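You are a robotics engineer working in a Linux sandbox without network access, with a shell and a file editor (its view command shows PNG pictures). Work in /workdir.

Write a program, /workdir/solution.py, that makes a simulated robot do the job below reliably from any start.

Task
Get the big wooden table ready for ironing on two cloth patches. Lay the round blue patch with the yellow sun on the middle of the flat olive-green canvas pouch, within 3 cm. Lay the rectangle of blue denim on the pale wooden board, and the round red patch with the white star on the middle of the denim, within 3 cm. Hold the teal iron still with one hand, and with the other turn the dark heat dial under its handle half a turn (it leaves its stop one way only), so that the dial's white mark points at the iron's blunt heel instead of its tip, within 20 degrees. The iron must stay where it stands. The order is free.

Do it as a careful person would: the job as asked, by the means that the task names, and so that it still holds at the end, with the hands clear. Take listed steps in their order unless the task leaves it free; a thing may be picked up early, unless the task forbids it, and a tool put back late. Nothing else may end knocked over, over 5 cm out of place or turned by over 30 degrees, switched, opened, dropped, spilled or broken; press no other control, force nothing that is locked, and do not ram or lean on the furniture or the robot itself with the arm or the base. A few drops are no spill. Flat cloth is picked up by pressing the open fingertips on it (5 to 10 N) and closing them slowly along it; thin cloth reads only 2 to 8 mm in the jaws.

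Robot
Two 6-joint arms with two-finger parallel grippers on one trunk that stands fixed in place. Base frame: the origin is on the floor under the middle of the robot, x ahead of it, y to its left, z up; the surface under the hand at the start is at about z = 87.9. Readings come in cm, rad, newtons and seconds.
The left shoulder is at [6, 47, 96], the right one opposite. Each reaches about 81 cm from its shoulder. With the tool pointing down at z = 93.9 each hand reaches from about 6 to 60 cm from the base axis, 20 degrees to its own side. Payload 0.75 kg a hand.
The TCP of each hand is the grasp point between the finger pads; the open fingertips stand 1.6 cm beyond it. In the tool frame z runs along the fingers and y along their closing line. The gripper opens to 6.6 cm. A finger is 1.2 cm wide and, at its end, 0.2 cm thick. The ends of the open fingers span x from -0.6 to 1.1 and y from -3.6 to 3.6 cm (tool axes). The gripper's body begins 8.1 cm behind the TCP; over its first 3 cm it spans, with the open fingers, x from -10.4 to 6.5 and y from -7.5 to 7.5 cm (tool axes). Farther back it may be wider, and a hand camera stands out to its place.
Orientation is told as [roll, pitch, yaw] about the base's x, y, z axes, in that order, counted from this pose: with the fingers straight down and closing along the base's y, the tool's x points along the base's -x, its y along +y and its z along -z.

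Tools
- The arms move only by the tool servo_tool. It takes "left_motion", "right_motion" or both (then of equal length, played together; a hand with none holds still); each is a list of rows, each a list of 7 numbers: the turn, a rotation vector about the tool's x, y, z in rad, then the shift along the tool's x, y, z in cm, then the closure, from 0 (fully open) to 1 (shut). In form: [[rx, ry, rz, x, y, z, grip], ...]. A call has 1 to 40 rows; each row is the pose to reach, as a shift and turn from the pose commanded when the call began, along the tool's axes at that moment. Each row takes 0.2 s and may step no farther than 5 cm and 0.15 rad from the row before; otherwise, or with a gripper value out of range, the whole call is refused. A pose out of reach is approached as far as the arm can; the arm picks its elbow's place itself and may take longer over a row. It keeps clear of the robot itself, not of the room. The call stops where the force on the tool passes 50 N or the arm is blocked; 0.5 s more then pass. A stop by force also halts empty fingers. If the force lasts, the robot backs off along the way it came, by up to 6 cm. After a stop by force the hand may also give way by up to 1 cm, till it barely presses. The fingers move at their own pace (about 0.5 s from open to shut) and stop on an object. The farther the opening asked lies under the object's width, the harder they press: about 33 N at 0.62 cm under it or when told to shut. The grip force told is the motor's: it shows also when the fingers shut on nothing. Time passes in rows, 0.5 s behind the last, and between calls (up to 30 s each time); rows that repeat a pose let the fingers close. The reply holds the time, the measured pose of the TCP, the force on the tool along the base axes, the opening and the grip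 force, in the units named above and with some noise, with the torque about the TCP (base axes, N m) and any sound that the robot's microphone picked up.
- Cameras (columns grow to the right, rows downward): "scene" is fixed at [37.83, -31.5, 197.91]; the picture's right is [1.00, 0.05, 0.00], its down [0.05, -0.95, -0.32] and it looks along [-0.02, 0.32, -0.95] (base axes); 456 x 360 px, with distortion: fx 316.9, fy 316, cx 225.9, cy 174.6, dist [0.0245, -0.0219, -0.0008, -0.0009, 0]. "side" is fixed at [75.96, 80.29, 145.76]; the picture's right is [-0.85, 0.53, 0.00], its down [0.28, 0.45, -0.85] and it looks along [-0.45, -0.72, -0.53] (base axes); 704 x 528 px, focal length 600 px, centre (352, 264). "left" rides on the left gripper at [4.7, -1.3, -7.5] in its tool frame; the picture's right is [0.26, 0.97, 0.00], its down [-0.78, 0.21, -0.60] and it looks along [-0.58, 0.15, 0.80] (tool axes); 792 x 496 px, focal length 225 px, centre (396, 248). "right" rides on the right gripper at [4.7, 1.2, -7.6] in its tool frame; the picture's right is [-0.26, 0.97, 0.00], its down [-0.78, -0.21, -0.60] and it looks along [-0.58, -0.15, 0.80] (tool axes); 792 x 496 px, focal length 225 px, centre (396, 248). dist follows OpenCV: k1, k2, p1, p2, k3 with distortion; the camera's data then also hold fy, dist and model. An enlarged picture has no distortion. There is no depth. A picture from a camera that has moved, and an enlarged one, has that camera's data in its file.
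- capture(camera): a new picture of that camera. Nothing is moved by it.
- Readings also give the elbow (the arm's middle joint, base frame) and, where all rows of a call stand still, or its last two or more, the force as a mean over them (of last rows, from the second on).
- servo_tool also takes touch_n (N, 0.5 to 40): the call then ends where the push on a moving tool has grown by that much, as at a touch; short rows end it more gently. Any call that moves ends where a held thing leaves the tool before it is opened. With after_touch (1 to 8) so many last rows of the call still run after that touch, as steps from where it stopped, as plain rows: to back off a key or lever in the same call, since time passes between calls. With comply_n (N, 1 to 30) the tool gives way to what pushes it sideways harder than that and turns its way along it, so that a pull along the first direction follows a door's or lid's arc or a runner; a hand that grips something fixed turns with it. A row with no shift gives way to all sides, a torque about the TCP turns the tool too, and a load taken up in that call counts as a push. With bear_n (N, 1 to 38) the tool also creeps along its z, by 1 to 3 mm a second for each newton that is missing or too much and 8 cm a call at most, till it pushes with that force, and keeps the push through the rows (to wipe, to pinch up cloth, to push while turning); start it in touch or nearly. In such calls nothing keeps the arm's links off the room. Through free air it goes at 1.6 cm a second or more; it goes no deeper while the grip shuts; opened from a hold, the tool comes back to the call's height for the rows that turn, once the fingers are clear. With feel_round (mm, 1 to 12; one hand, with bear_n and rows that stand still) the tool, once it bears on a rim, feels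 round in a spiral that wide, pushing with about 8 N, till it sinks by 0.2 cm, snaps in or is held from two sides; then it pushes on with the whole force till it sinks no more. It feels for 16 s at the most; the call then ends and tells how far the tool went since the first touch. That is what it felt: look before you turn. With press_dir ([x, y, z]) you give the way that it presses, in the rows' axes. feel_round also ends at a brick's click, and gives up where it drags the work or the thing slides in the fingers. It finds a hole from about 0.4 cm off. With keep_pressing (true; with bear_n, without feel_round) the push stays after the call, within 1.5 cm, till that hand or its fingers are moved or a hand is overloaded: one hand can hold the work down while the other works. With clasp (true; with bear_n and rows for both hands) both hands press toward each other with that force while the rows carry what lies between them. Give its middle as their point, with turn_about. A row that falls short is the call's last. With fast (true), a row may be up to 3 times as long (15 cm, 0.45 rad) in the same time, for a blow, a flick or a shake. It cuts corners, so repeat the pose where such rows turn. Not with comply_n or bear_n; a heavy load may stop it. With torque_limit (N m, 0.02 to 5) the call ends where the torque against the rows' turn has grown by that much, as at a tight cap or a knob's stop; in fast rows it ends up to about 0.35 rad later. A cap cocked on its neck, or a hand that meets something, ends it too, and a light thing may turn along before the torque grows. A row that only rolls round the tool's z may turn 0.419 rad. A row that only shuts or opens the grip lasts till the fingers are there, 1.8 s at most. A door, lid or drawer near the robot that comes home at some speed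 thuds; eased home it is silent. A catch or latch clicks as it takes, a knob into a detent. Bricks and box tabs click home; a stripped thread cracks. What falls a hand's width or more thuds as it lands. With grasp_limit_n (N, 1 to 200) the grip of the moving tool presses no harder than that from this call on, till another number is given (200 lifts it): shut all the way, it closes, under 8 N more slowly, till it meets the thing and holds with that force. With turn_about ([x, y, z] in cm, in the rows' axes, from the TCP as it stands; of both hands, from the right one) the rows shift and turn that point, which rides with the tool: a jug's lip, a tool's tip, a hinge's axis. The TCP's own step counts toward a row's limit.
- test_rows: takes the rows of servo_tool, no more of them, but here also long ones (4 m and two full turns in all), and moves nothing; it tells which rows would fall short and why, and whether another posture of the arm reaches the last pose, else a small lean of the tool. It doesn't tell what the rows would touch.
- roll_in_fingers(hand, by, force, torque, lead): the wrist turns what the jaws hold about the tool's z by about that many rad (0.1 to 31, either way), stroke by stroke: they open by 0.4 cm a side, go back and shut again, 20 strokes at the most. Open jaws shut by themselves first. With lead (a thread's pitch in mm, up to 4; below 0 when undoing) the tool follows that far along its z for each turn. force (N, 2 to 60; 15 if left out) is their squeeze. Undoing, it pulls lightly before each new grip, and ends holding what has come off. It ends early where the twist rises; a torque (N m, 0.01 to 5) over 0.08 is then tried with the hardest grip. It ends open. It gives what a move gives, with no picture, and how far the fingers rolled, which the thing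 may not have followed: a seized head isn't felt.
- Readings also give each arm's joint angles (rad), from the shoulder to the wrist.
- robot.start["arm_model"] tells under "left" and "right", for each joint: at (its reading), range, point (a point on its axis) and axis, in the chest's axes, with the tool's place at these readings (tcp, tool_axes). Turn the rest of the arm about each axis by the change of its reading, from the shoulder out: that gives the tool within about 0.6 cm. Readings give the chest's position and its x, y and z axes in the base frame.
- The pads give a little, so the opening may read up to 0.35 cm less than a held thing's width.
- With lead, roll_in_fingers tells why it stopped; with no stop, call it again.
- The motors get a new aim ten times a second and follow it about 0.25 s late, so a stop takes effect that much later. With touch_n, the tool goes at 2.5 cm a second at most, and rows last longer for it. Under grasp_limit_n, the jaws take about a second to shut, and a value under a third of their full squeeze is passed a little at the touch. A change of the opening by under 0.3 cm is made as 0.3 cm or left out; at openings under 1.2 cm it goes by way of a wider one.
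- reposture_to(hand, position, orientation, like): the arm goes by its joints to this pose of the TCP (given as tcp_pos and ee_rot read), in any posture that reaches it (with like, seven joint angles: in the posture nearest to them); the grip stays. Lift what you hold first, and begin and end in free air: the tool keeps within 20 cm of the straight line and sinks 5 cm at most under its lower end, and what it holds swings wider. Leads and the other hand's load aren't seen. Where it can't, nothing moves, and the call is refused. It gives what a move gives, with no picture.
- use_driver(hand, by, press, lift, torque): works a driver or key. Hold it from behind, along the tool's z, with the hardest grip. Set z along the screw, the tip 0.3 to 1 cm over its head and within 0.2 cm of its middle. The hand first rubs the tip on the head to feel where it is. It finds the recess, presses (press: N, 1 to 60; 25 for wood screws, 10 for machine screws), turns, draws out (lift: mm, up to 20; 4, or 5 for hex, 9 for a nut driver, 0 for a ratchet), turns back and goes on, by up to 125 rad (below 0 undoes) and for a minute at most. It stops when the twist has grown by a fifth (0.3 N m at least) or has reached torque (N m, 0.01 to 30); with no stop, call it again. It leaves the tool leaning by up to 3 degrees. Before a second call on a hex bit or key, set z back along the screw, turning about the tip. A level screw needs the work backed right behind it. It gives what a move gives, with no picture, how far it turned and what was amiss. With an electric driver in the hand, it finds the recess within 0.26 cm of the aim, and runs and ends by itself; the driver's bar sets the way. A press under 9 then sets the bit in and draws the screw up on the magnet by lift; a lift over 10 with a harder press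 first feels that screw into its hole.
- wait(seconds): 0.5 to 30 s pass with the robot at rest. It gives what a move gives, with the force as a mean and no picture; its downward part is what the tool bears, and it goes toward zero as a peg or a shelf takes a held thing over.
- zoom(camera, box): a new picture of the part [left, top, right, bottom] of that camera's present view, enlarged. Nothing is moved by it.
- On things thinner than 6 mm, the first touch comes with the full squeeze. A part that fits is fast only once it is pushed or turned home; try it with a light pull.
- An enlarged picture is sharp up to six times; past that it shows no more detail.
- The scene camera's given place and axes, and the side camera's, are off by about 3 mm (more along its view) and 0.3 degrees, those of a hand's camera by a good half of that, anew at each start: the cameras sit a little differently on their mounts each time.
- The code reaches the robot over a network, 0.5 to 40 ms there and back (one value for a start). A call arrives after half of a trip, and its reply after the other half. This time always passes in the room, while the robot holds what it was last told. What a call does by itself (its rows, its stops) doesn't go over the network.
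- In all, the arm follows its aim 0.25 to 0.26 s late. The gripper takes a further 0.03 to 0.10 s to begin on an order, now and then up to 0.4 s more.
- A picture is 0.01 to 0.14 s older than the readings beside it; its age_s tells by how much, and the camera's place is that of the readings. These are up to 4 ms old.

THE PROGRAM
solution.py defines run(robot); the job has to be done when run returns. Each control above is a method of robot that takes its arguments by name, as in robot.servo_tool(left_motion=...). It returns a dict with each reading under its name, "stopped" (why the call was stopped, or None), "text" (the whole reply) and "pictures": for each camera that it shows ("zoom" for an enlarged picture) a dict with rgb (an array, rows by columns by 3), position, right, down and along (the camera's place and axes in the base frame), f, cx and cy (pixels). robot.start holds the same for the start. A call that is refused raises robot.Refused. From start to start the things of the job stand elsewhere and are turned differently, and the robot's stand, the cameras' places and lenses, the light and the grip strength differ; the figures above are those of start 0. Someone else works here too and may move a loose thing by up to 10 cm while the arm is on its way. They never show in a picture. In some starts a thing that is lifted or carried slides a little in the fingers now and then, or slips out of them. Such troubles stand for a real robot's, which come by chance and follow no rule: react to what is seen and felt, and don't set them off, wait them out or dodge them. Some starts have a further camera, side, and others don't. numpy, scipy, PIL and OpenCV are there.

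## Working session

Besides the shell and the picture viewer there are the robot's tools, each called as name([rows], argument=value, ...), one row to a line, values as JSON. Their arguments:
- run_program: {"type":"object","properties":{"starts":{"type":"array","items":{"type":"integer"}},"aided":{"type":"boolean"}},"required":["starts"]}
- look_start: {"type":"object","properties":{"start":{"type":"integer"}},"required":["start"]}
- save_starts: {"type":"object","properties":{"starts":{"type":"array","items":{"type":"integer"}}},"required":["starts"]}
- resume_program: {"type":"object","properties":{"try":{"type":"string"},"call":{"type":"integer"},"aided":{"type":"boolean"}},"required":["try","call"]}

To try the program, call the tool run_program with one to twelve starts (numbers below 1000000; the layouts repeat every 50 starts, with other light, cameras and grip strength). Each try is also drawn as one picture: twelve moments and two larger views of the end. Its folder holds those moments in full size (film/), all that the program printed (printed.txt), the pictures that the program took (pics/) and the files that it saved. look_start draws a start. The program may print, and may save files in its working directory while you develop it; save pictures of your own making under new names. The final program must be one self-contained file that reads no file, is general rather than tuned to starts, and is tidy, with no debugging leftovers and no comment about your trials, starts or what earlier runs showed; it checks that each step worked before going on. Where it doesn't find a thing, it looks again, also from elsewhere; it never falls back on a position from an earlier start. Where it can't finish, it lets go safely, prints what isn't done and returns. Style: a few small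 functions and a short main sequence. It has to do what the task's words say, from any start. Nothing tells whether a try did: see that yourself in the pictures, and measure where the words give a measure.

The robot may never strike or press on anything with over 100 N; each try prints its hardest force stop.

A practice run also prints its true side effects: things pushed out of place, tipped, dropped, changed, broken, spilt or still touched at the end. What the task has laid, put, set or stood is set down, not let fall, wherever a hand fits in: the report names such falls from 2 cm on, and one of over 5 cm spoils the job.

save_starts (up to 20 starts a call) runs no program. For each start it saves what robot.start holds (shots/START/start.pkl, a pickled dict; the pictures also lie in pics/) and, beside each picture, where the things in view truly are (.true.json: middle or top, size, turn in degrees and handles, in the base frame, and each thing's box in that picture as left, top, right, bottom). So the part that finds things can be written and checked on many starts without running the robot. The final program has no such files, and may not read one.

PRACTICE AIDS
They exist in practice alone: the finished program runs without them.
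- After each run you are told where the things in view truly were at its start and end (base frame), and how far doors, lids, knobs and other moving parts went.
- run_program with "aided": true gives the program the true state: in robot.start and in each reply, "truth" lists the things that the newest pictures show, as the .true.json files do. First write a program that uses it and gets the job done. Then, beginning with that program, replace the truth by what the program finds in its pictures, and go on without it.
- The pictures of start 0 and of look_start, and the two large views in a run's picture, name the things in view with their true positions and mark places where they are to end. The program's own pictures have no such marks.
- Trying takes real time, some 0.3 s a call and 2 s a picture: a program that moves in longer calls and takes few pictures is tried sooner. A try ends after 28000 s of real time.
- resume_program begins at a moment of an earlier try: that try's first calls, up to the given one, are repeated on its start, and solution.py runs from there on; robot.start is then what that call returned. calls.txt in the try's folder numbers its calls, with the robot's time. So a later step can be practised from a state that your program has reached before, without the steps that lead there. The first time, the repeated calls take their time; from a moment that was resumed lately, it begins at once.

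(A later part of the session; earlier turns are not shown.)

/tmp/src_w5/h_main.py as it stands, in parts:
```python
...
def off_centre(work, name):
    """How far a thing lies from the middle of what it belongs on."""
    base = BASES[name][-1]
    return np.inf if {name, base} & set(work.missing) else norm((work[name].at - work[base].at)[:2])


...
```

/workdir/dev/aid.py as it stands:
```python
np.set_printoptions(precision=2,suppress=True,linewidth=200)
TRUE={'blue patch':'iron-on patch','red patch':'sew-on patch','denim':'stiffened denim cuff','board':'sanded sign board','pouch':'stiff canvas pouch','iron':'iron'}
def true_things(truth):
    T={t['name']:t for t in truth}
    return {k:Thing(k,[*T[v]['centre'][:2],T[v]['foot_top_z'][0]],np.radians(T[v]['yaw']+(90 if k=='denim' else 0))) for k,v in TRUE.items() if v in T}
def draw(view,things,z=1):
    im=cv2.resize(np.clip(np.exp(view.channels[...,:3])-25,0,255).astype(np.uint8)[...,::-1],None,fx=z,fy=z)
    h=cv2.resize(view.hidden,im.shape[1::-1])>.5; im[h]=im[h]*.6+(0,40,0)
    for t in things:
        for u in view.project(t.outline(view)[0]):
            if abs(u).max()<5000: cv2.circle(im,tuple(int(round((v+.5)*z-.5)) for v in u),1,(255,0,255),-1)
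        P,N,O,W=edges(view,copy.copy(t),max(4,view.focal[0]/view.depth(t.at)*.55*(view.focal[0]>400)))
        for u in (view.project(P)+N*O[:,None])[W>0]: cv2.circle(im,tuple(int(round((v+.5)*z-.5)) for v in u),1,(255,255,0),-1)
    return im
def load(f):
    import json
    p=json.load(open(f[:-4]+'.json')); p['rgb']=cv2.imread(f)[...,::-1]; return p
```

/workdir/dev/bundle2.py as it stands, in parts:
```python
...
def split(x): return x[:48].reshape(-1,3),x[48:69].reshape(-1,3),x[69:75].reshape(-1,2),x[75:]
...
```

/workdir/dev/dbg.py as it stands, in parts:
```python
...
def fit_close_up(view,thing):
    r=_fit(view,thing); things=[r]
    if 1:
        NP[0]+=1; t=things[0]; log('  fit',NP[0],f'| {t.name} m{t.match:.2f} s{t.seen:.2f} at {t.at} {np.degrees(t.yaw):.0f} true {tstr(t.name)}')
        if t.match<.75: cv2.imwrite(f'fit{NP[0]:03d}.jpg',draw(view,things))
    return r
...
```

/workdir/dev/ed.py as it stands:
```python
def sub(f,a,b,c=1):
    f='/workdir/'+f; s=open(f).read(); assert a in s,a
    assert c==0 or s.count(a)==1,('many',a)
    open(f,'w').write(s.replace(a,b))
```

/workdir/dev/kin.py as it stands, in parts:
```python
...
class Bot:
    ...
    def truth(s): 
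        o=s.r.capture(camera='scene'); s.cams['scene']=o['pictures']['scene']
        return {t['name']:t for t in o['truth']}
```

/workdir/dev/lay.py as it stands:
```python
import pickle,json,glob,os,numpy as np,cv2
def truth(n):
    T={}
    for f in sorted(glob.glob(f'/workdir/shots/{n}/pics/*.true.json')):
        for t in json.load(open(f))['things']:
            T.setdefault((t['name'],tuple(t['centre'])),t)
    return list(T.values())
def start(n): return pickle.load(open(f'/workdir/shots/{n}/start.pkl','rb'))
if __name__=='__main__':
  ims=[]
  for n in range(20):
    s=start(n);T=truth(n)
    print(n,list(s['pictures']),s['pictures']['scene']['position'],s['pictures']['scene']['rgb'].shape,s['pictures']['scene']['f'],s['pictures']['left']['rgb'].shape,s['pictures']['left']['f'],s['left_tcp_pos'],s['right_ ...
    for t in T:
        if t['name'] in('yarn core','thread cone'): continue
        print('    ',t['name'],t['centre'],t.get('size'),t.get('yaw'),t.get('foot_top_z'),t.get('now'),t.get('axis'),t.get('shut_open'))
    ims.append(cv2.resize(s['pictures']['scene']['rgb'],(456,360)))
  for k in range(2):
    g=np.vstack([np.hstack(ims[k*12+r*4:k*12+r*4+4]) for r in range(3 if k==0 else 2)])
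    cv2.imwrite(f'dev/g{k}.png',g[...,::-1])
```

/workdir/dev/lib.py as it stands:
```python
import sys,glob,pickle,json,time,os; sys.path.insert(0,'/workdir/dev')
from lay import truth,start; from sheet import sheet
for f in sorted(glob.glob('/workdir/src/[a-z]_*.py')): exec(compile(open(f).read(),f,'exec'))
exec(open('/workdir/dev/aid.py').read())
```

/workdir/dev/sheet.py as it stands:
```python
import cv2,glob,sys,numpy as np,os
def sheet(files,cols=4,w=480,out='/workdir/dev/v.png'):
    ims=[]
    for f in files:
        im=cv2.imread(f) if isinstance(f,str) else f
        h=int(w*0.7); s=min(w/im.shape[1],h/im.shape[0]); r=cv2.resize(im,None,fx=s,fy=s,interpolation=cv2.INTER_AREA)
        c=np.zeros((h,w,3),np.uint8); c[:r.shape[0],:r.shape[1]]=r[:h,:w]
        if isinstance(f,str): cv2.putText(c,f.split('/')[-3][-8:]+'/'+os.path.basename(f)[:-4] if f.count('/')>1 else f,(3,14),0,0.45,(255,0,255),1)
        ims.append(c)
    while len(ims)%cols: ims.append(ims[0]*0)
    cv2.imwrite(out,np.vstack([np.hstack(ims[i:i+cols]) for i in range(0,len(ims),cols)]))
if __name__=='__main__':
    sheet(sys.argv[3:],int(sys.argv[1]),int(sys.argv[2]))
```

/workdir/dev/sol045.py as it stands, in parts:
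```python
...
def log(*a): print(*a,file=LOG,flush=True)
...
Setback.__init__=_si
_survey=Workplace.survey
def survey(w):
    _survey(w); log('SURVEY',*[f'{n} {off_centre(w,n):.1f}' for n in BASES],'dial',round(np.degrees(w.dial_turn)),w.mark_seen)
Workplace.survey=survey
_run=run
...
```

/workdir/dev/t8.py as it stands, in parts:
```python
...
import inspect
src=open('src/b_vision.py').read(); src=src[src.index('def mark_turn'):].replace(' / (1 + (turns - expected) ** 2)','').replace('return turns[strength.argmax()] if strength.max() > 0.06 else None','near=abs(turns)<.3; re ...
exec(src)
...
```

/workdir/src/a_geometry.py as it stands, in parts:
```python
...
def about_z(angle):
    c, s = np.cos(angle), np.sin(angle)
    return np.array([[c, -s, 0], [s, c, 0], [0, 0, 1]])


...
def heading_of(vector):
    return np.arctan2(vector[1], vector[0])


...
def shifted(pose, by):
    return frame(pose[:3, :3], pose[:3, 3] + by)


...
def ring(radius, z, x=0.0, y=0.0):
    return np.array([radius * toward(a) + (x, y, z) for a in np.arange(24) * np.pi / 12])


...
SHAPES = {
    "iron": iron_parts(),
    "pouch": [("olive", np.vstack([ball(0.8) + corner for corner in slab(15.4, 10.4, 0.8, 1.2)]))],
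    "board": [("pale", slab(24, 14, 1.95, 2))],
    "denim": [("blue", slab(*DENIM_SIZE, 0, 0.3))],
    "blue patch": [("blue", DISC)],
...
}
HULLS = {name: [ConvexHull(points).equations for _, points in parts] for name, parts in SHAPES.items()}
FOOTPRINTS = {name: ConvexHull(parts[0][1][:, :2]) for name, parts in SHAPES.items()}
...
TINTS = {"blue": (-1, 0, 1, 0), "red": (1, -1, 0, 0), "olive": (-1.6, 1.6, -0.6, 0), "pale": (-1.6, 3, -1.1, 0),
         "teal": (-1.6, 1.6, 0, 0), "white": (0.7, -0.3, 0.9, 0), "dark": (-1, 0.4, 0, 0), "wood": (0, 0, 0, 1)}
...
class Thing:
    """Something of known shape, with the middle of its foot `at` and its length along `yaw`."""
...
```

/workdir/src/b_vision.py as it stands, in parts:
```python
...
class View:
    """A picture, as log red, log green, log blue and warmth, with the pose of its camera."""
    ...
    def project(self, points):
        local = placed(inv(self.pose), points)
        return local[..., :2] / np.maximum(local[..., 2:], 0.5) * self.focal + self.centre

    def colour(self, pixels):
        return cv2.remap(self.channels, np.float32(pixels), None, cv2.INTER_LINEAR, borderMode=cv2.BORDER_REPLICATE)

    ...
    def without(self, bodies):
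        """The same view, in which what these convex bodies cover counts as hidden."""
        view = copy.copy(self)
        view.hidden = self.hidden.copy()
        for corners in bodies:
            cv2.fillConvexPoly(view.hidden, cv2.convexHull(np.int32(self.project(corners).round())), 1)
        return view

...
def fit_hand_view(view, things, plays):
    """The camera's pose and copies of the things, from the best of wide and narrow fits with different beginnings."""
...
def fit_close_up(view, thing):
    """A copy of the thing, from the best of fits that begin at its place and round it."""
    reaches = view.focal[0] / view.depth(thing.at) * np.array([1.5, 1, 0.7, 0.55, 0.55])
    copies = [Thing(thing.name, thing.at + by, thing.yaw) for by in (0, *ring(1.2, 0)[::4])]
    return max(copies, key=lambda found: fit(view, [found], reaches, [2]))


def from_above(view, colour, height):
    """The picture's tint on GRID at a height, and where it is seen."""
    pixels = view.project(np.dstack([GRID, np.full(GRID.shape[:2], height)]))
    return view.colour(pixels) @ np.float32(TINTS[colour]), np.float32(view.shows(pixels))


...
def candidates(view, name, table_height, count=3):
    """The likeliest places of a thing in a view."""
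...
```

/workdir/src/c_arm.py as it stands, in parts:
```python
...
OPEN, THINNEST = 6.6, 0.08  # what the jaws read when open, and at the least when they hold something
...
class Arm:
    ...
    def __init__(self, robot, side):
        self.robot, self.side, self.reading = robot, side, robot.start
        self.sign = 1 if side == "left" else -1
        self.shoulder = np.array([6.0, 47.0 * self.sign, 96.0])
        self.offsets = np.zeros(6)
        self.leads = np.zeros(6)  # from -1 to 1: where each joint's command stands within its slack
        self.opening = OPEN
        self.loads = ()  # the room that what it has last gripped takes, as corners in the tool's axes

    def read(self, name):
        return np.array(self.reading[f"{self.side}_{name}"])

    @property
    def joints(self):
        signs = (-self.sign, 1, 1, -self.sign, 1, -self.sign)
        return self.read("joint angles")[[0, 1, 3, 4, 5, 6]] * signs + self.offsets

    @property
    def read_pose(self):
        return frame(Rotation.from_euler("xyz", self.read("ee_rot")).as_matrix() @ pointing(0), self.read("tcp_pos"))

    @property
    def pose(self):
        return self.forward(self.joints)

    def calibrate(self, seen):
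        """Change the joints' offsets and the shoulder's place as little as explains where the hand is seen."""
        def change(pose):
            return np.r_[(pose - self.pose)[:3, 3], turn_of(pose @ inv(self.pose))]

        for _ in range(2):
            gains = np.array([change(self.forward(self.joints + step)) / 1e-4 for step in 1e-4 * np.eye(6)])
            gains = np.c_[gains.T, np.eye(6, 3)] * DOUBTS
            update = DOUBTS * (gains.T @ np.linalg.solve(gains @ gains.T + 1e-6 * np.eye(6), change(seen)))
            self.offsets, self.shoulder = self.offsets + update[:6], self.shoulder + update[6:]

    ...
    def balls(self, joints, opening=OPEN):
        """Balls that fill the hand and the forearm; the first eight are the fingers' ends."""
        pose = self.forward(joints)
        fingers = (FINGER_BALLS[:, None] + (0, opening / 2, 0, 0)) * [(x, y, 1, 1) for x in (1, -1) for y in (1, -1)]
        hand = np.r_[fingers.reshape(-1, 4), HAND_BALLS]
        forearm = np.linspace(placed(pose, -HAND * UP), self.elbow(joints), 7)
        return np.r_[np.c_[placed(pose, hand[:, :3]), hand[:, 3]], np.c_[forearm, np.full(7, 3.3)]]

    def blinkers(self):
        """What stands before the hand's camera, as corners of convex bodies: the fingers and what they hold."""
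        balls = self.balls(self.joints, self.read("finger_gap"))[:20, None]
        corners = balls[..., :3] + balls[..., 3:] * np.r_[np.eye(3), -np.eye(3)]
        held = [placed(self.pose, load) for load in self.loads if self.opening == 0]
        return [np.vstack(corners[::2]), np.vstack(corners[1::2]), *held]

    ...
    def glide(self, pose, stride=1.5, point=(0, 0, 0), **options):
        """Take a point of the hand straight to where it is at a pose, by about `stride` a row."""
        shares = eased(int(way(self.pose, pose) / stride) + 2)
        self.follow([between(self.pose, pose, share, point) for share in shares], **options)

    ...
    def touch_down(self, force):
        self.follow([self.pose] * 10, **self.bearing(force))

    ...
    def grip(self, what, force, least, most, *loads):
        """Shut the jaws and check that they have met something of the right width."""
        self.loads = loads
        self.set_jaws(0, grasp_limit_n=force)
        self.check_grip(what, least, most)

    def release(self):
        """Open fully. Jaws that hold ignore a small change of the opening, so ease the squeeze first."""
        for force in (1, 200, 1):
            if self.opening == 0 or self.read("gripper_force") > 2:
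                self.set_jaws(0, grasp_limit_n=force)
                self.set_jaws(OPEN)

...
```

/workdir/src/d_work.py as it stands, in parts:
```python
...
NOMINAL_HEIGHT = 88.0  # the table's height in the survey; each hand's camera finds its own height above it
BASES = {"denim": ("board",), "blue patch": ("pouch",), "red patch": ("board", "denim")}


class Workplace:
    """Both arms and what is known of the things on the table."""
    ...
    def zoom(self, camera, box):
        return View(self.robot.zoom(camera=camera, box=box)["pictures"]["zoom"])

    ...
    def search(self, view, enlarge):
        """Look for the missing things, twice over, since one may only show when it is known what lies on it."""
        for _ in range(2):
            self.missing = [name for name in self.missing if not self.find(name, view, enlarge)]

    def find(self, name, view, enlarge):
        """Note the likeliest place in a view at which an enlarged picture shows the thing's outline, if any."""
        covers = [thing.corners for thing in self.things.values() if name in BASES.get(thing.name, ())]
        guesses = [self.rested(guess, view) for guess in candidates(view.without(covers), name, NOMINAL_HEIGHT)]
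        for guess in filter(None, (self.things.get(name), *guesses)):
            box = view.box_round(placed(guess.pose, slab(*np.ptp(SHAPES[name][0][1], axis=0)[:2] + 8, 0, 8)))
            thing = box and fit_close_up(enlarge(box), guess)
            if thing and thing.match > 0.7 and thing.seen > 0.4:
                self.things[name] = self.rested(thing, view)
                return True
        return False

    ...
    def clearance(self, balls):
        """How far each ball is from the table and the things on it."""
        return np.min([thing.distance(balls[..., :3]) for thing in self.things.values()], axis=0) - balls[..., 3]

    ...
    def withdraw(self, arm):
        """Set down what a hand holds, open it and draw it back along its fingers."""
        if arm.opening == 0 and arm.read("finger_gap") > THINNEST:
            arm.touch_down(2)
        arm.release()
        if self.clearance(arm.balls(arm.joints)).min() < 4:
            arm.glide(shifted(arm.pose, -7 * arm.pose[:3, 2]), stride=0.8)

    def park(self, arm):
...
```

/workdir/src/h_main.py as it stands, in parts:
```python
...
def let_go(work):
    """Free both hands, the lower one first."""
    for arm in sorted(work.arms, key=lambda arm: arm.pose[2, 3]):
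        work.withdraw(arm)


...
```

```bash
cd /workdir && cat > dev/t17.py <<'EOF'
# replay the close-up fits of logged runs
from lib import *
import re
from multiprocessing import Pool
def one(run):
    L=[l for l in open(run+'/log.txt') if re.search(r'fit \d+ \| [^t]|MARK',l)]
    Z=sorted(glob.glob(run+'/pics/*zoom.png'),key=lambda f:int(os.path.basename(f).split('_')[0])); out=[]; done=set()
    if len(L)!=len(Z): return out
    for l,f in zip(L,Z):
        m=re.search(r'\| ([a-z ]+) m.* at \[([^\]]*)\] (\S+) true \[([^\]]*)\]',l)
        if not m: continue
        t=Thing(m[1],np.array(m[2].split(),float),np.radians(float(m[3]))); tr=np.array(m[4].split(','),float); p=load(f)
        k=(m[1],*np.round(t.at/3),*np.round(np.array(p['position'])/20))
        if k in done: continue
        done.add(k); v=View(p); u=fit_close_up(v,t); c=np.float32(TINTS[SHAPES[t.name][0][0]])
        s=[np.median(v.colour(v.project(u.top+ring(r,0))[None])@c) for r in (.5,2.2)]
        out.append((t.name,bool(norm((u.at-tr)[:2])<3),u.match,u.seen,s[1],s[1]-s[0],f[14:]))
    return out
if __name__=='__main__':
    O=sum(Pool(2).map(one,[r for a in sys.argv[1:] for r in glob.glob('/workdir/runs/'+a+'*') if os.path.exists(r+'/log.txt')],1),[])
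    for k in sorted({o[:2] for o in O}):
        E=np.array([o[2:6] for o in O if o[:2]==k]); print(k,len(E),*[f'{n} {np.percentile(E[:,i],[0,10,90,100]).round(2)}' for i,n in enumerate('m s ring emblem'.split())])
    for o in O:
        if o[1]!=(o[2]>(.78 if o[1] else .62) and o[3]>.4): print(o[0],o[1],np.round(o[2:6],2),o[6])
EOF
OMP_NUM_THREADS=1 python3 dev/t17.py 02 03 04
```

```text
('blue patch', False) 31 m [0.   0.   0.46 0.81] s [0.   0.36 1.   1.  ] ring [-0.78 -0.49  0.56  0.66] emblem [-0.42 -0.06  0.27  0.83]
('blue patch', True) 40 m [0.   0.82 0.98 1.  ] s [0. 1. 1. 1.] ring [-0.4   0.41  0.63  0.66] emblem [-0.    1.19  1.46  1.58]
('board', False) 18 m [0.14 0.16 0.45 0.46] s [0.41 0.44 0.91 1.  ] ring [1.17 1.39 1.98 2.03] emblem [-0.54 -0.41  0.33  0.48]
('board', True) 21 m [0.86 0.93 1.   1.  ] s [0.77 1.   1.   1.  ] ring [1.56 1.61 1.82 1.96] emblem [-0.03 -0.01  0.    0.01]
('denim', False) 18 m [0.   0.   0.58 0.6 ] s [0.06 0.31 1.   1.  ] ring [-0.46 -0.37  0.08  0.2 ] emblem [-0.74 -0.26  0.04  0.06]
('denim', True) 36 m [0.7 1.  1.  1. ] s [0.8 1.  1.  1. ] ring [0.24 0.35 0.46 0.5 ] emblem [-0.01 -0.01 -0.01 -0.  ]
('iron', True) 24 m [0.84 0.85 0.97 0.98] s [0.97 0.97 1.   1.  ] ring [-0.21 -0.11  0.02  0.05] emblem [-0.1  -0.08 -0.    0.  ]
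('pouch', True) 20 m [0.67 0.83 1.   1.  ] s [1. 1. 1. 1.] ring [-3.09 -2.92 -2.74 -2.69] emblem [-0.01 -0.01  0.09  0.09]
('red patch', False) 48 m [0.   0.01 0.56 0.95] s [0.13 0.37 1.   1.  ] ring [-0.03  0.02  0.62  1.31] emblem [-0.53 -0.06  0.01  0.15]
('red patch', True) 35 m [0.57 0.81 1.   1.  ] s [0.51 1.   1.   1.  ] ring [0.55 0.62 0.88 0.97] emblem [-0.    0.5   0.76  0.77]
denim True [ 0.7   0.8   0.39 -0.  ] 026_start3/pics/378_zoom.png
pouch True [ 0.67  1.   -2.81  0.  ] 023_start10/pics/008_zoom.png
blue patch True [ 0.   0.  -0.4 -0. ] 045_start9/pics/314_zoom.png
red patch True [0.57 0.84 0.87 0.01] 045_start16/pics/271_zoom.png
```

```bash
cd /workdir && python3 dev/sheet.py 4 450 runs/026_start3/pics/378_zoom.png runs/023_start10/pics/008_zoom.png runs/045_start16/pics/271_zoom.png /tmp/rp_045_start29_084.jpg
```

```text
(no output)
```

View /workdir/dev/v.png

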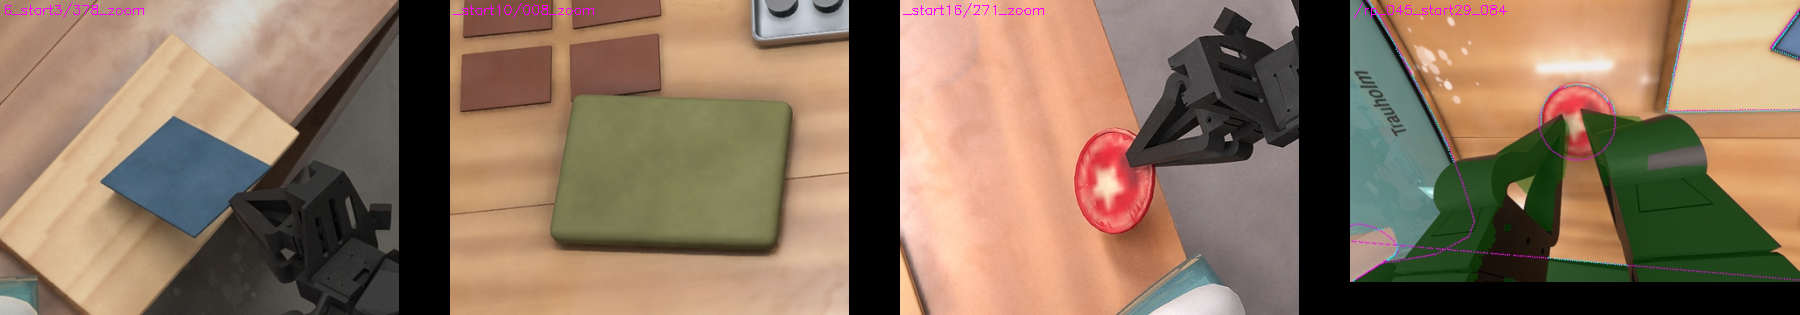

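```bash
cd /workdir && cat > /tmp/q.py <<'EOF'
exec(open('/workdir/dev/lib.py').read())
v=View(load('runs/023_start10/pics/008_zoom.png'))
os.system('grep "| pouch" runs/023_start10/log.txt | head -3')
s=View(start(10)['pictures']['scene']); g=candidates(s,'pouch',88.)[0]
u=fit_close_up(v,g); print(u.match,u.at,s.pose[:3,3]); cv2.imwrite('dev/v.png',draw(v,[u],1.5))
T=truth(10); print(T['stiff canvas pouch'] if isinstance(T,dict) else T)
for n in TRUE.values(): print(n,{str(truth(k)[n]['size']) for k in range(30) if n in truth(k)})
EOF
python3 /tmp/q.py | cut -c1-400
```

```text
  fit 4 | pouch m0.67 s1.00 at [57.38 34.35 88.  ] 75 true [57.4, 33.7, 89.7] yaw -105.0 tilt 0 
0.6714975845410628 [57.39 34.34 88.  ] [  6.31  10.82 197.47]
[{'name': 'iron-on patch', 'centre': [40.7, 34.1, 88.9], 'size': [7.0, 7.0, 0.3], 'yaw': -121.0, 'tilt': 0, 'foot_top_z': [88.7, 89.0], 'box': [471, 210, 499, 229]}, {'name': 'stiff canvas pouch', 'centre': [57.4, 33.7, 89.7], 'size': [17.0, 12.0, 2.0], 'yaw': -105.0, 'tilt': 0, 'foot_top_z': [88.7, 90.7], 'box': [406, 254, 472, 309]}, {'name': 'stiffened denim cuff', 'centre': [34.4, -28.1, 88.9]
iron-on patch set()
sew-on patch set()
stiffened denim cuff set()
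sanded sign board set()
stiff canvas pouch set()
iron set()
```

View /workdir/dev/v.png

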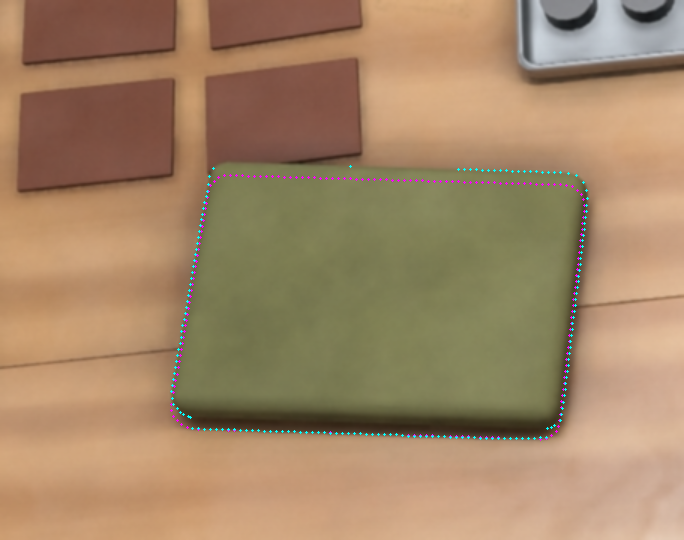

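```bash
cd /workdir && cat > /tmp/e.py <<'EOF'
import sys; sys.path.insert(0,'/workdir/dev')
from ed import sub
sub('src/b_vision.py','''np.array([1.5, 1, 0.7, 0.55, 0.55])''','''np.array([1.5, 1.2, 1, 0.8, 0.8])''')
sub('src/b_vision.py','''def from_above(view''','''def is_plain_to_see(view, thing):
    """Whether a fitted thing has found its outline, and a patch also the emblem in its middle."""
    tint = TINTS[SHAPES[thing.name][0][0]]
    middle, field = (np.median(view.colour(view.project(thing.top + ring(r, 0))[None]) @ tint) for r in (0.5, 2.2))
    return thing.match > 0.7 and thing.seen > 0.4 and (field - middle > 0.22 or not thing.name.endswith("patch"))


def from_above(view''')
sub('src/d_work.py','''            thing = box and fit_close_up(enlarge(box), guess)
            if thing and thing.match > 0.7 and thing.seen > 0.4:
''','''            close_up = box and enlarge(box)
            if close_up and is_plain_to_see(close_up, thing := fit_close_up(close_up, guess)):
''')
sub('src/d_work.py','''        for _ in range(2):
            view.pose, found = fit_hand_view(view, things, [1 if thing in targets else 0.3 for thing in things])
            if all(thing.match > 0.42 and''','''        for pose in (arm.pose, arm.read_pose):
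            view.pose = pose @ inv(mount)
            view.pose, found = fit_hand_view(view, things, [1 if thing in targets else 0.3 for thing in things])
            if all(thing.match > 0.48 and''')
sub('src/d_work.py','''        """Set down what a hand holds, open it and draw it back along its fingers."""
        if arm.opening == 0 and arm.read("finger_gap") > THINNEST:
            arm.touch_down(2)
        arm.release()
        if self.clearance(arm.balls(arm.joints)).min() < 4:
            arm.glide(shifted(arm.pose, -7 * arm.pose[:3, 2]), stride=0.8)
''','''        """Set down and let go what a hand holds, draw it back along its fingers and open it."""
        if arm.holds:
            if arm.carries:
                arm.touch_down(2)
            arm.release()
        if self.clearance(arm.balls(arm.joints)).min() < 4:
            arm.glide(shifted(arm.pose, -7 * arm.pose[:3, 2]), stride=0.8)
        arm.release()
''')
sub('src/c_arm.py','''        self.loads = ()  # the room that what it has last gripped takes, as corners in the tool's axes
''','''        self.carries = False  # whether what it has last gripped is to be lifted
        self.loads = ()  # the room which that takes, as corners in the tool's axes
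''')
sub('src/c_arm.py','''        self.loads = loads
''','''        self.carries, self.loads = what in BASES, loads
''')
sub('src/c_arm.py','''    def calibrate(self''','''    @property
    def holds(self):
        return self.opening == 0 and self.read("finger_gap") > THINNEST

    def calibrate(self''')
sub('src/c_arm.py','''for load in self.loads if self.opening == 0]''','''for load in self.loads if self.holds]''')
sub('src/d_work.py','''BASES = {"denim": ("board",), "blue patch": ("pouch",), "red patch": ("board", "denim")}
''','')
sub('src/a_geometry.py','''HULLS = {''','''BASES = {"blue patch": ("pouch",), "denim": ("board",), "red patch": ("board", "denim")}  # from the bottom up
HULLS = {''')
sub('src/h_main.py','''    """Free both hands, the lower one first."""
    for arm in sorted(work.arms, key=lambda arm: arm.pose[2, 3]):''','''    """Free both hands, the empty or else the lower one first."""
    for arm in sorted(work.arms, key=lambda arm: (arm.holds, arm.pose[2, 3])):''')
sub('dev/dbg.py',"if t.match<.75:","if t.match<.8:")
EOF
python3 /tmp/e.py; OMP_NUM_THREADS=1 python3 dev/t17.py 02 03 04 | cut -c1-110;  OMP_NUM_THREADS=1 N=30 python3 dev/rp.py 045_start{27,9,1,2,16,29} | head -8
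```

```text
('blue patch', False) 31 m [0.   0.   0.63 0.83] s [0.   0.26 1.   1.  ] ring [-0.78 -0.49  0.56  0.6 ] emblem
('blue patch', True) 40 m [0.   0.96 1.   1.  ] s [0. 1. 1. 1.] ring [-0.4   0.41  0.62  0.66] emblem [-0.    
('board', False) 18 m [0.19 0.24 0.56 0.59] s [0.41 0.41 0.94 1.  ] ring [1.17 1.37 1.81 2.03] emblem [-0.52 -
('board', True) 21 m [0.89 0.95 1.   1.  ] s [0.77 1.   1.   1.  ] ring [1.56 1.61 1.82 1.96] emblem [-0.03 -0
('denim', False) 18 m [0.   0.   0.63 0.78] s [0.06 0.39 1.   1.  ] ring [-0.46 -0.37  0.21  0.25] emblem [-0.
('denim', True) 36 m [0.73 1.   1.   1.  ] s [0.8  0.98 1.   1.  ] ring [0.24 0.35 0.46 0.5 ] emblem [-0.01 -0
('iron', True) 24 m [0.83 0.84 0.97 0.98] s [0.97 0.97 1.   1.  ] ring [-0.21 -0.11  0.02  0.05] emblem [-0.1 
('pouch', True) 20 m [0.94 0.97 1.   1.  ] s [1. 1. 1. 1.] ring [-3.09 -2.93 -2.74 -2.69] emblem [-0.01 -0.01 
('red patch', False) 48 m [0.   0.02 0.66 1.  ] s [0.13 0.38 1.   1.  ] ring [-0.03  0.03  0.62  1.32] emblem 
('red patch', True) 35 m [0.75 0.95 1.   1.  ] s [0.5 1.  1.  1. ] ring [0.55 0.62 0.89 0.97] emblem [-0.    0
red patch False [0.67 1.   0.22 0.01] 026_start0/pics/379_zoom.png
denim True [ 0.73  0.8   0.39 -0.  ] 026_start3/pics/378_zoom.png
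red patch False [0.73 1.   0.35 0.  ] 026_start3/pics/385_zoom.png
denim False [ 0.67  0.96  0.19 -0.1 ] 026_start3/pics/489_zoom.png
red patch False [ 0.67  0.46  0.03 -0.02] 026_start3/pics/557_zoom.png
denim False [ 0.78  0.69 -0.06 -0.05] 026_start3/pics/925_zoom.png
red patch False [ 0.65  1.    1.32 -0.05] 026_start16/pics/261_zoom.png
red patch False [ 0.7   0.4   0.01 -0.  ] 026_start16/pics/262_zoom.png
blue patch False [ 0.63  1.    0.6  -0.05] 045_start9/pics/187_zoom.png
blue patch False [ 0.62  0.65 -0.   -0.  ] 045_start9/pics/196_zoom.png
blue patch False [ 0.62  1.    0.59 -0.06] 045_start9/pics/223_zoom.png
blue patch False [ 0.63  1.    0.59 -0.06] 045_start9/pics/259_zoom.png
blue patch True [ 0.   0.  -0.4 -0. ] 045_start9/pics/314_zoom.png
red patch True [0.75 0.84 0.85 0.01] 045_start16/pics/271_zoom.png
310 looks 1.01 s; failed 0
match [0.57 0.65 0.71 0.83 1.   1.   1.  ]
shift [0.   0.   0.03 0.17 0.44 0.65 0.92]
yaw [0.   0.   0.   0.16 0.67 1.28 1.88]
tcp [0.01 0.03 0.09 0.26 0.71 1.3  2.59]
turn [0.02 0.07 0.15 0.61 1.73 3.9  8.54]
offs [0.02 0.02 0.03 0.05 0.08 0.1  0.11]
045_start9 013 l iron 1 0.82 0.89 0.94 0.7 0.72 0.04
```

```bash
cd /workdir && cat > /tmp/e.py <<'EOF'
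import sys; sys.path.insert(0,'/workdir/dev')
from ed import sub
sub('src/b_vision.py','''    return thing.match > 0.7 and thing.seen > 0.4 and (field - middle > 0.22 or not thing.name.endswith("patch"))
''','''    has_outline = thing.match > (0.8 if thing.name == "denim" else 0.7) and thing.seen > 0.4
    return has_outline and (field - middle > 0.22 or not thing.name.endswith("patch"))
''')
sub('src/d_work.py','''box and enlarge(box)
''','''box and enlarge(box).without(covers)
''')
sub('dev/dbg.py','''_survey=Workplace.survey
def survey(w):
    _survey(w); log('SURVEY',*[f'{n} {off_centre(w,n):.1f}' for n in BASES],'dial',round(np.degrees(w.dial_turn)),w.mark_seen)
''','''_survey=Workplace.survey; PUT=[]
def _wrap(f):
    def g(work,arm,name,*a):
        f(work,arm,name,*a); PUT.append((name,heading_of(arm.pose[:3,2] if a else -arm.pose[:3,0]),np.round(a,1),round(np.arcsin(-arm.pose[2,2]),2)))
    return g
put_by_faces=_wrap(put_by_faces); put_by_rim=_wrap(put_by_rim)
def survey(w):
    _survey(w); s=''
    while PUT and TR:
        n,h,a,d=PUT.pop(); s=f'PUT {n[:3]} '+str((about_z(-h)@(np.array(TR[TRUE[n]]['centre'])-TR[TRUE[BASES[n][-1]]]['centre']))[:2].round(1))+f' {a} {d}'
    log('SURVEY',*[f'{off_centre(w,n):.1f}' for n in BASES],round(np.degrees(w.dial_turn)),'' if w.mark_seen else '?',*w.missing,s)
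''')
EOF
python3 /tmp/e.py; dev/mk m6
```

```text
1276 solution.pyTraceback (most recent call last):
  File "/tmp/e.py", line 10, in <module>
    sub('dev/dbg.py','''_survey=Workplace.survey
    ~~~^^^^^^^^^^^^^^^^^^^^^^^^^^^^^^^^^^^^^^^^^
    def survey(w):
    ^^^^^^^^^^^^^^
    ...<11 lines>...
        log('SURVEY',*[f'{off_centre(w,n):.1f}' for n in BASES],round(np.degrees(w.dial_turn)),'' if w.mark_seen else '?',*w.missing,s)
        ^^^^^^^^^^^^^^^^^^^^^^^^^^^^^^^^^^^^^^^^^^^^^^^^^^^^^^^^^^^^^^^^^^^^^^^^^^^^^^^^^^^^^^^^^^^^^^^^^^^^^^^^^^^^^^^^^^^^^^^^^^^^^^^
    ''')
    ^^^^
  File "/workdir/dev/ed.py", line 2, in sub
    f='/workdir/'+f; s=open(f).read(); assert a in s,a
                                              ^^^^^^
AssertionError: _survey=Workplace.survey
def survey(w):
    _survey(w); log('SURVEY',*[f'{n} {off_centre(w,n):.1f}' for n in BASES],'dial',round(np.degrees(w.dial_turn)),w.mark_seen)
```

run_program(starts=[27,4,5,6,7,8,10,11], aided=true)

```text
start 27: the program ran to its end; ended at 582 s after 333 calls; force stops 0; side effects: none; picture: runs/047_start27/film.png
truly, at the start (base frame, cm): iron-on patch middle [29.9, 29.0, 88.1], turned 58.0 degrees; stiff canvas pouch middle [45.0, 38.3, 89.0], turned 110.0 degrees; stiffened denim cuff middle [39.8, -39.6, 88.1], turned -89.0 degrees; sanded sign board middle [54.6, -40.0, 89.0], turned -84.0 degrees; sew-on patch middle [49.5, -20.0, 88.1], turned -88.0 degrees; iron middle [43.3, 4.1, 95.5], turned 33.0 degrees; iron heat dial middle [44.5, 5.0, 95.9], turned to 0.0 degrees (shut 0.0, open 270.0); leather label middle [55.4, 47.8, 88.1], turned -83.0 degrees; leather label middle [54.4, 56.2, 88.1], turned -84.0 degrees; leather label middle [56.4, 39.4,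 88.1], turned -82.0 degrees; leather label middle [61.9, 48.5, 88.1], turned -84.0 degrees; leather label middle [60.9, 57.0, 88.1], turned -81.0 degrees
truly, at the end (base frame, cm): iron-on patch middle [45.5, 38.4, 90.1], turned 86.0 degrees; stiff canvas pouch middle [45.1, 38.2, 89.0], turned 110.0 degrees; stiffened denim cuff middle [53.8, -40.6, 90.1], turned -63.0 degrees; sanded sign board middle [54.6, -40.0, 89.0], turned -84.0 degrees; sew-on patch middle [53.7, -40.5, 90.4], turned -147.0 degrees; iron middle [42.9, 4.5, 95.5], turned 33.0 degrees; iron heat dial middle [44.2, 5.3, 95.9], turned to 179.8 degrees (shut 0.0, open 270.0); badge blank with artwork middle [52.0, 78.2, 88.7], turned -83.0 degrees; leather label middle [54.4, 56.2, 88.1], turned -84.0 degrees
truly, parts that move: iron heat dial turns from 0 (shut) to 270 (open) degrees: 0 at the start, 0 to 199.6 on the way, 179.8 at the end
Setback: the red patch is not where it was.
The table is ready for ironing.

start 4: the program ran to its end; ended at 568 s after 302 calls; force stops 1, the hardest at 50 N; side effects: none; picture: runs/047_start4/film.png
truly, at the start (base frame, cm): iron-on patch middle [32.1, 26.5, 88.3], turned -29.0 degrees; stiff canvas pouch middle [46.0, 29.7, 89.1], turned -88.0 degrees; stiffened denim cuff middle [30.7, -35.9, 88.3], turned -142.0 degrees; sanded sign board middle [46.3, -25.1, 89.1], turned -89.0 degrees; sew-on patch middle [35.0, -4.7, 88.3], turned 177.0 degrees; iron middle [35.1, 9.3, 95.7], turned 172.0 degrees; iron heat dial middle [33.6, 9.5, 96.0], turned to 0.0 degrees (shut 0.0, open 270.0); yarn core middle [60.8, -46.7, 90.6], turned -89.0 degrees; yarn core middle [60.6, -40.8, 90.6], turned -89.0 degrees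; thread cone middle [62.9, -53.7, 93.9], turned -139.0 degrees; yarn core middle [60.5, -34.8, 90.6], turned -89.0 degrees; thread cone middle [60.5, 11.3, 93.9], turned 115.0 degrees
truly, at the end (base frame, cm): iron-on patch middle [46.7, 29.7, 90.3], turned -20.0 degrees; stiff canvas pouch middle [46.0, 29.8, 89.1], turned -88.0 degrees; stiffened denim cuff middle [46.2, -25.4, 90.3], turned -112.0 degrees; sanded sign board middle [45.7, -26.4, 89.1], turned -88.0 degrees; sew-on patch middle [45.8, -24.9, 90.6], turned 109.0 degrees; iron middle [35.1, 9.7, 95.7], turned 172.0 degrees; iron heat dial middle [33.6, 9.9, 96.0], turned to 180.2 degrees (shut 0.0, open 270.0); leather label middle [54.4, 58.1, 88.3], turned -89.0 degrees; badge blank with artwork middle [54.0, 79.6, 88.9], turned -89.0 degrees
truly, parts that move: iron heat dial turns from 0 (shut) to 270 (open) degrees: 0 at the start, 0 to 181 on the way, 180.2 at the end; yarn winder crank turns from 0 (shut) to 360 (open) degrees: 0 at the start, 0 to 0 on the way, 0 at the end
Setback: the right arm was stopped: stopped in row 3 (right hand): the force on the tool passed its limit at 50 N (the readings are from after the stop); the commanded pose is now the measured one.
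The table is ready for ironing.

start 5: the program ran to its end; ended at 455 s after 254 calls; force stops 0; side effects: none; picture: runs/047_start5/film.png
truly, at the start (base frame, cm): iron-on patch middle [32.9, 46.1, 87.4], turned -10.0 degrees; stiff canvas pouch middle [45.9, 36.0, 88.3], turned -1.0 degrees; stiffened denim cuff middle [42.8, -33.6, 87.4], turned -70.0 degrees; sanded sign board middle [57.4, -18.3, 88.3], turned -83.0 degrees; sew-on patch middle [39.6, -10.8, 87.4], turned -148.0 degrees; iron middle [43.5, 15.3, 94.8], turned 13.0 degrees; iron heat dial middle [45.0, 15.6, 95.2], turned to 0.0 degrees (shut 0.0, open 270.0)
truly, at the end (base frame, cm): iron-on patch middle [46.3, 35.7, 89.4], turned -32.0 degrees; stiff canvas pouch middle [45.9, 36.0, 88.3], turned -1.0 degrees; stiffened denim cuff middle [56.7, -18.9, 89.4], turned -53.0 degrees; sanded sign board middle [57.4, -18.3, 88.3], turned -83.0 degrees; sew-on patch middle [55.9, -18.8, 89.7], turned -165.0 degrees; iron middle [43.5, 15.2, 94.8], turned 12.0 degrees; iron heat dial middle [44.9, 15.5, 95.2], turned to 179.9 degrees (shut 0.0, open 270.0)
truly, parts that move: iron heat dial turns from 0 (shut) to 270 (open) degrees: 0 at the start, 0 to 179.9 on the way, 179.9 at the end; yarn winder crank turns from 0 (shut) to 360 (open) degrees: 0 at the start, 0 to 0 on the way, 0 at the end
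The table is ready for ironing.

start 6: the program ran to its end; ended at 496 s after 260 calls; force stops 0; side effects: none; picture: runs/047_start6/film.png
truly, at the start (base frame, cm): iron-on patch middle [32.3, 44.1, 88.2], turned -157.0 degrees; stiff canvas pouch middle [44.4, 55.4, 89.1], turned 110.0 degrees; stiffened denim cuff middle [39.5, -23.1, 88.2], turned -92.0 degrees; sanded sign board middle [53.5, -16.1, 89.1], turned -86.0 degrees; sew-on patch middle [38.0, -7.2, 88.2], turned 66.0 degrees; iron middle [44.9, 14.2, 95.6], turned -110.0 degrees; iron heat dial middle [44.4, 12.8, 96.0], turned to 0.0 degrees (shut 0.0, open 270.0)
truly, at the end (base frame, cm): iron-on patch middle [44.5, 55.5, 90.2], turned -149.0 degrees; stiff canvas pouch middle [44.6, 55.4, 89.1], turned 111.0 degrees; stiffened denim cuff middle [52.1, -16.1, 90.2], turned -89.0 degrees; sanded sign board middle [53.5, -16.1, 89.1], turned -86.0 degrees; sew-on patch middle [51.9, -16.0, 90.5], turned 46.0 degrees; iron middle [44.2, 14.5, 95.6], turned -107.0 degrees; iron heat dial middle [43.8, 13.0, 96.0], turned to 180.2 degrees (shut 0.0, open 270.0)
truly, parts that move: iron heat dial turns from 0 (shut) to 270 (open) degrees: 0 at the start, 0 to 180.5 on the way, 180.2 at the end; yarn winder crank turns from 0 (shut) to 360 (open) degrees: 0 at the start, 0 to 0 on the way, 0 at the end
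Setback: the blue patch is not where it was.
The table is ready for ironing.

start 7: the program ran to its end; ended at 1046 s after 752 calls; force stops 0; side effects: cuff tipped; cuff on the floor; cuff was dropped, not set down; picture: runs/047_start7/film.png
truly, at the start (base frame, cm): iron-on patch middle [38.2, 34.4, 88.4], turned 110.0 degrees; stiff canvas pouch middle [55.4, 36.1, 89.3], turned -94.0 degrees; stiffened denim cuff middle [34.4, -29.4, 88.4], turned -85.0 degrees; sanded sign board middle [51.0, -21.8, 89.3], turned -94.0 degrees; sew-on patch middle [38.0, -10.3, 88.4], turned -78.0 degrees; iron middle [44.7, 13.5, 95.9], turned -15.0 degrees; iron heat dial middle [46.1, 13.1, 96.2], turned to 0.0 degrees (shut 0.0, open 270.0); thread cone middle [64.8, -51.9, 94.0], turned -145.0 degrees; yarn core middle [63.4, -44.7, 90.8], turned -94.0 degrees; yarn core middle [63.8, -38.8, 90.8], turned -94.0 degrees; yarn core middle [64.3, -32.8, 90.8], turned -94.0 degrees
truly, at the end (base frame, cm): iron-on patch middle [55.7, 36.3, 90.4], turned 118.0 degrees; stiff canvas pouch middle [55.4, 36.1, 89.3], turned -94.0 degrees; stiffened denim cuff middle [22.0, -25.7, 0.4], turned -91.0 degrees; sanded sign board middle [51.0, -21.8, 89.3], turned -94.0 degrees; sew-on patch middle [38.0, -10.3, 88.4], turned -78.0 degrees; iron middle [44.8, 13.5, 95.9], turned -16.0 degrees; iron heat dial middle [46.2, 13.1, 96.2], turned to 180.3 degrees (shut 0.0, open 270.0)
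truly, parts that move: iron heat dial turns from 0 (shut) to 270 (open) degrees: 0 at the start, 0 to 180.5 on the way, 180.3 at the end; yarn winder crank turns from 0 (shut) to 360 (open) degrees: 0 at the start, 0 to 0 on the way, 0 at the end; yarn winder spindle turns from 0 (shut) to 360 (open) degrees: 0 at the start, 0 to 0 on the way, 0 at the end; arbor press ram slides from 0 (shut) to 61 (open) mm: -0 at the start, -0 to -0 on the way, -0 at the end
Setback: the blue patch is not where it was.
Setback: the denim is not where it was.
Setback: the denim is nowhere to be seen.
Setback: the denim is nowhere to be seen.
Setback: the denim is nowhere to be seen.
Setback: the denim is nowhere to be seen.
Setback: the denim is nowhere to be seen.
Setback: the denim is nowhere to be seen.
Setback: the denim is nowhere to be seen.
Setback: the denim is nowhere to be seen.
Setback: the denim is nowhere to be seen.
Setback: the denim is nowhere to be seen.
Setback: the denim is nowhere to be seen.
Setback: the denim is nowhere to be seen.
Setback: the denim is nowhere to be seen.
Setback: the denim is nowhere to be seen.
Setback: the denim is nowhere to be seen.
Not done: denim, red patch.

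start 8: the program ran to its end; ended at 475 s after 251 calls; force stops 0; side effects: none; picture: runs/047_start8/film.png
truly, at the start (base frame, cm): iron-on patch middle [36.6, 39.6, 87.9], turned 145.0 degrees; stiff canvas pouch middle [48.8, 40.5, 88.8], turned 94.0 degrees; stiffened denim cuff middle [40.2, -31.2, 87.9], turned 122.0 degrees; sanded sign board middle [54.9, -14.9, 88.8], turned -86.0 degrees; sew-on patch middle [40.6, -18.3, 87.9], turned 95.0 degrees; iron middle [42.3, 9.1, 95.4], turned 8.0 degrees; iron heat dial middle [43.8, 9.3, 95.7], turned to 0.0 degrees (shut 0.0, open 270.0)
truly, at the end (base frame, cm): iron-on patch middle [49.6, 40.2, 89.9], turned 148.0 degrees; stiff canvas pouch middle [48.8, 40.5, 88.8], turned 94.0 degrees; stiffened denim cuff middle [54.5, -17.0, 89.9], turned 144.0 degrees; sanded sign board middle [54.9, -14.9, 88.8], turned -86.0 degrees; sew-on patch middle [54.3, -17.2, 90.2], turned 91.0 degrees; iron middle [42.1, 9.1, 95.4], turned 6.0 degrees; iron heat dial middle [43.6, 9.3, 95.7], turned to 179.8 degrees (shut 0.0, open 270.0)
truly, parts that move: iron heat dial turns from 0 (shut) to 270 (open) degrees: 0 at the start, 0 to 181.7 on the way, 179.8 at the end; yarn winder crank turns from 0 (shut) to 360 (open) degrees: 0 at the start, 0 to 0 on the way, 0 at the end
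The table is ready for ironing.

start 10: the program ran to its end; ended at 516 s after 282 calls; force stops 0; side effects: none; picture: runs/047_start10/film.png
truly, at the start (base frame, cm): iron-on patch middle [40.7, 34.1, 88.9], turned -121.0 degrees; stiff canvas pouch middle [57.4, 33.7, 89.7], turned -105.0 degrees; stiffened denim cuff middle [34.4, -28.1, 88.9], turned 176.0 degrees; sanded sign board middle [50.4, -27.2, 89.7], turned -96.0 degrees; sew-on patch middle [37.8, -15.0, 88.9], turned 7.0 degrees; iron middle [41.1, 4.1, 96.3], turned 82.0 degrees; iron heat dial middle [41.4, 5.6, 96.6], turned to 0.0 degrees (shut 0.0, open 270.0); yarn core middle [61.9, -50.7, 91.2], turned -96.0 degrees; yarn core middle [62.6, -44.7, 91.2], turned -96.0 degrees; thread cone middle [63.1, -57.8, 94.5], turned -147.0 degrees; yarn core middle [63.3, -38.7, 91.2], turned -96.0 degrees
truly, at the end (base frame, cm): iron-on patch middle [57.3, 33.3, 90.9], turned -149.0 degrees; stiff canvas pouch middle [57.4, 33.7, 89.7], turned -105.0 degrees; stiffened denim cuff middle [50.6, -26.8, 90.9], turned -136.0 degrees; sanded sign board middle [50.4, -27.2, 89.7], turned -96.0 degrees; sew-on patch middle [50.1, -26.4, 91.2], turned -18.0 degrees; iron middle [41.4, 3.9, 96.3], turned 80.0 degrees; iron heat dial middle [41.6, 5.4, 96.6], turned to 179.8 degrees (shut 0.0, open 270.0)
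truly, parts that move: iron heat dial turns from 0 (shut) to 270 (open) degrees: 0 at the start, 0 to 179.8 on the way, 179.8 at the end; yarn winder crank turns from 0 (shut) to 360 (open) degrees: 0 at the start, 0 to 0 on the way, 0 at the end
Setback: the denim is not where it was.
The table is ready for ironing.

start 11: the program ran to its end; ended at 848 s after 530 calls; force stops 0; side effects: rise patch doesn't lie flat; picture: runs/047_start11/film.png
truly, at the start (base frame, cm): iron-on patch middle [39.3, 49.8, 89.1], turned -78.0 degrees; stiff canvas pouch middle [52.7, 39.7, 90.0], turned -176.0 degrees; stiffened denim cuff middle [37.0, -20.9, 89.1], turned -132.0 degrees; sanded sign board middle [52.9, -15.3, 90.0], turned -91.0 degrees; sew-on patch middle [36.1, -6.6, 89.1], turned 52.0 degrees; iron middle [45.8, 6.7, 96.5], turned -9.0 degrees; iron heat dial middle [47.3, 6.5, 96.9], turned to 0.0 degrees (shut 0.0, open 270.0); thread cone middle [68.3, -44.6, 94.7], turned -142.0 degrees
truly, at the end (base frame, cm): iron-on patch middle [45.9, 46.7, 90.5], turned -117.0 degrees; stiff canvas pouch middle [52.7, 39.7, 90.0], turned -176.0 degrees; stiffened denim cuff middle [52.7, -15.5, 91.1], turned -91.0 degrees; sanded sign board middle [52.9, -15.3, 90.0], turned -91.0 degrees; sew-on patch middle [53.0, -15.6, 91.4], turned 32.0 degrees; iron middle [45.7, 6.8, 96.5], turned -11.0 degrees; iron heat dial middle [47.1, 6.5, 96.9], turned to 179.8 degrees (shut 0.0, open 270.0)
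truly, parts that move: iron heat dial turns from 0 (shut) to 270 (open) degrees: 0 at the start, 0 to 179.8 on the way, 179.8 at the end; yarn winder crank turns from 0 (shut) to 360 (open) degrees: 0 at the start, 0 to 0 on the way, 0 at the end; yarn winder spindle turns from 0 (shut) to 360 (open) degrees: 0 at the start, 0 to 0 on the way, 0 at the end
Setback: the left arm was stopped: stopped in row 14 (left hand): the held thing left the tool; the commanded pose is now the measured one.
Setback: the blue patch is nowhere to be seen.
Setback: the blue patch is nowhere to be seen.
Setback: the blue patch is nowhere to be seen.
Setback: the blue patch is nowhere to be seen.
Setback: the blue patch is nowhere to be seen.
Setback: the blue patch is nowhere to be seen.
Setback: the blue patch is nowhere to be seen.
Not done: blue patch.
```

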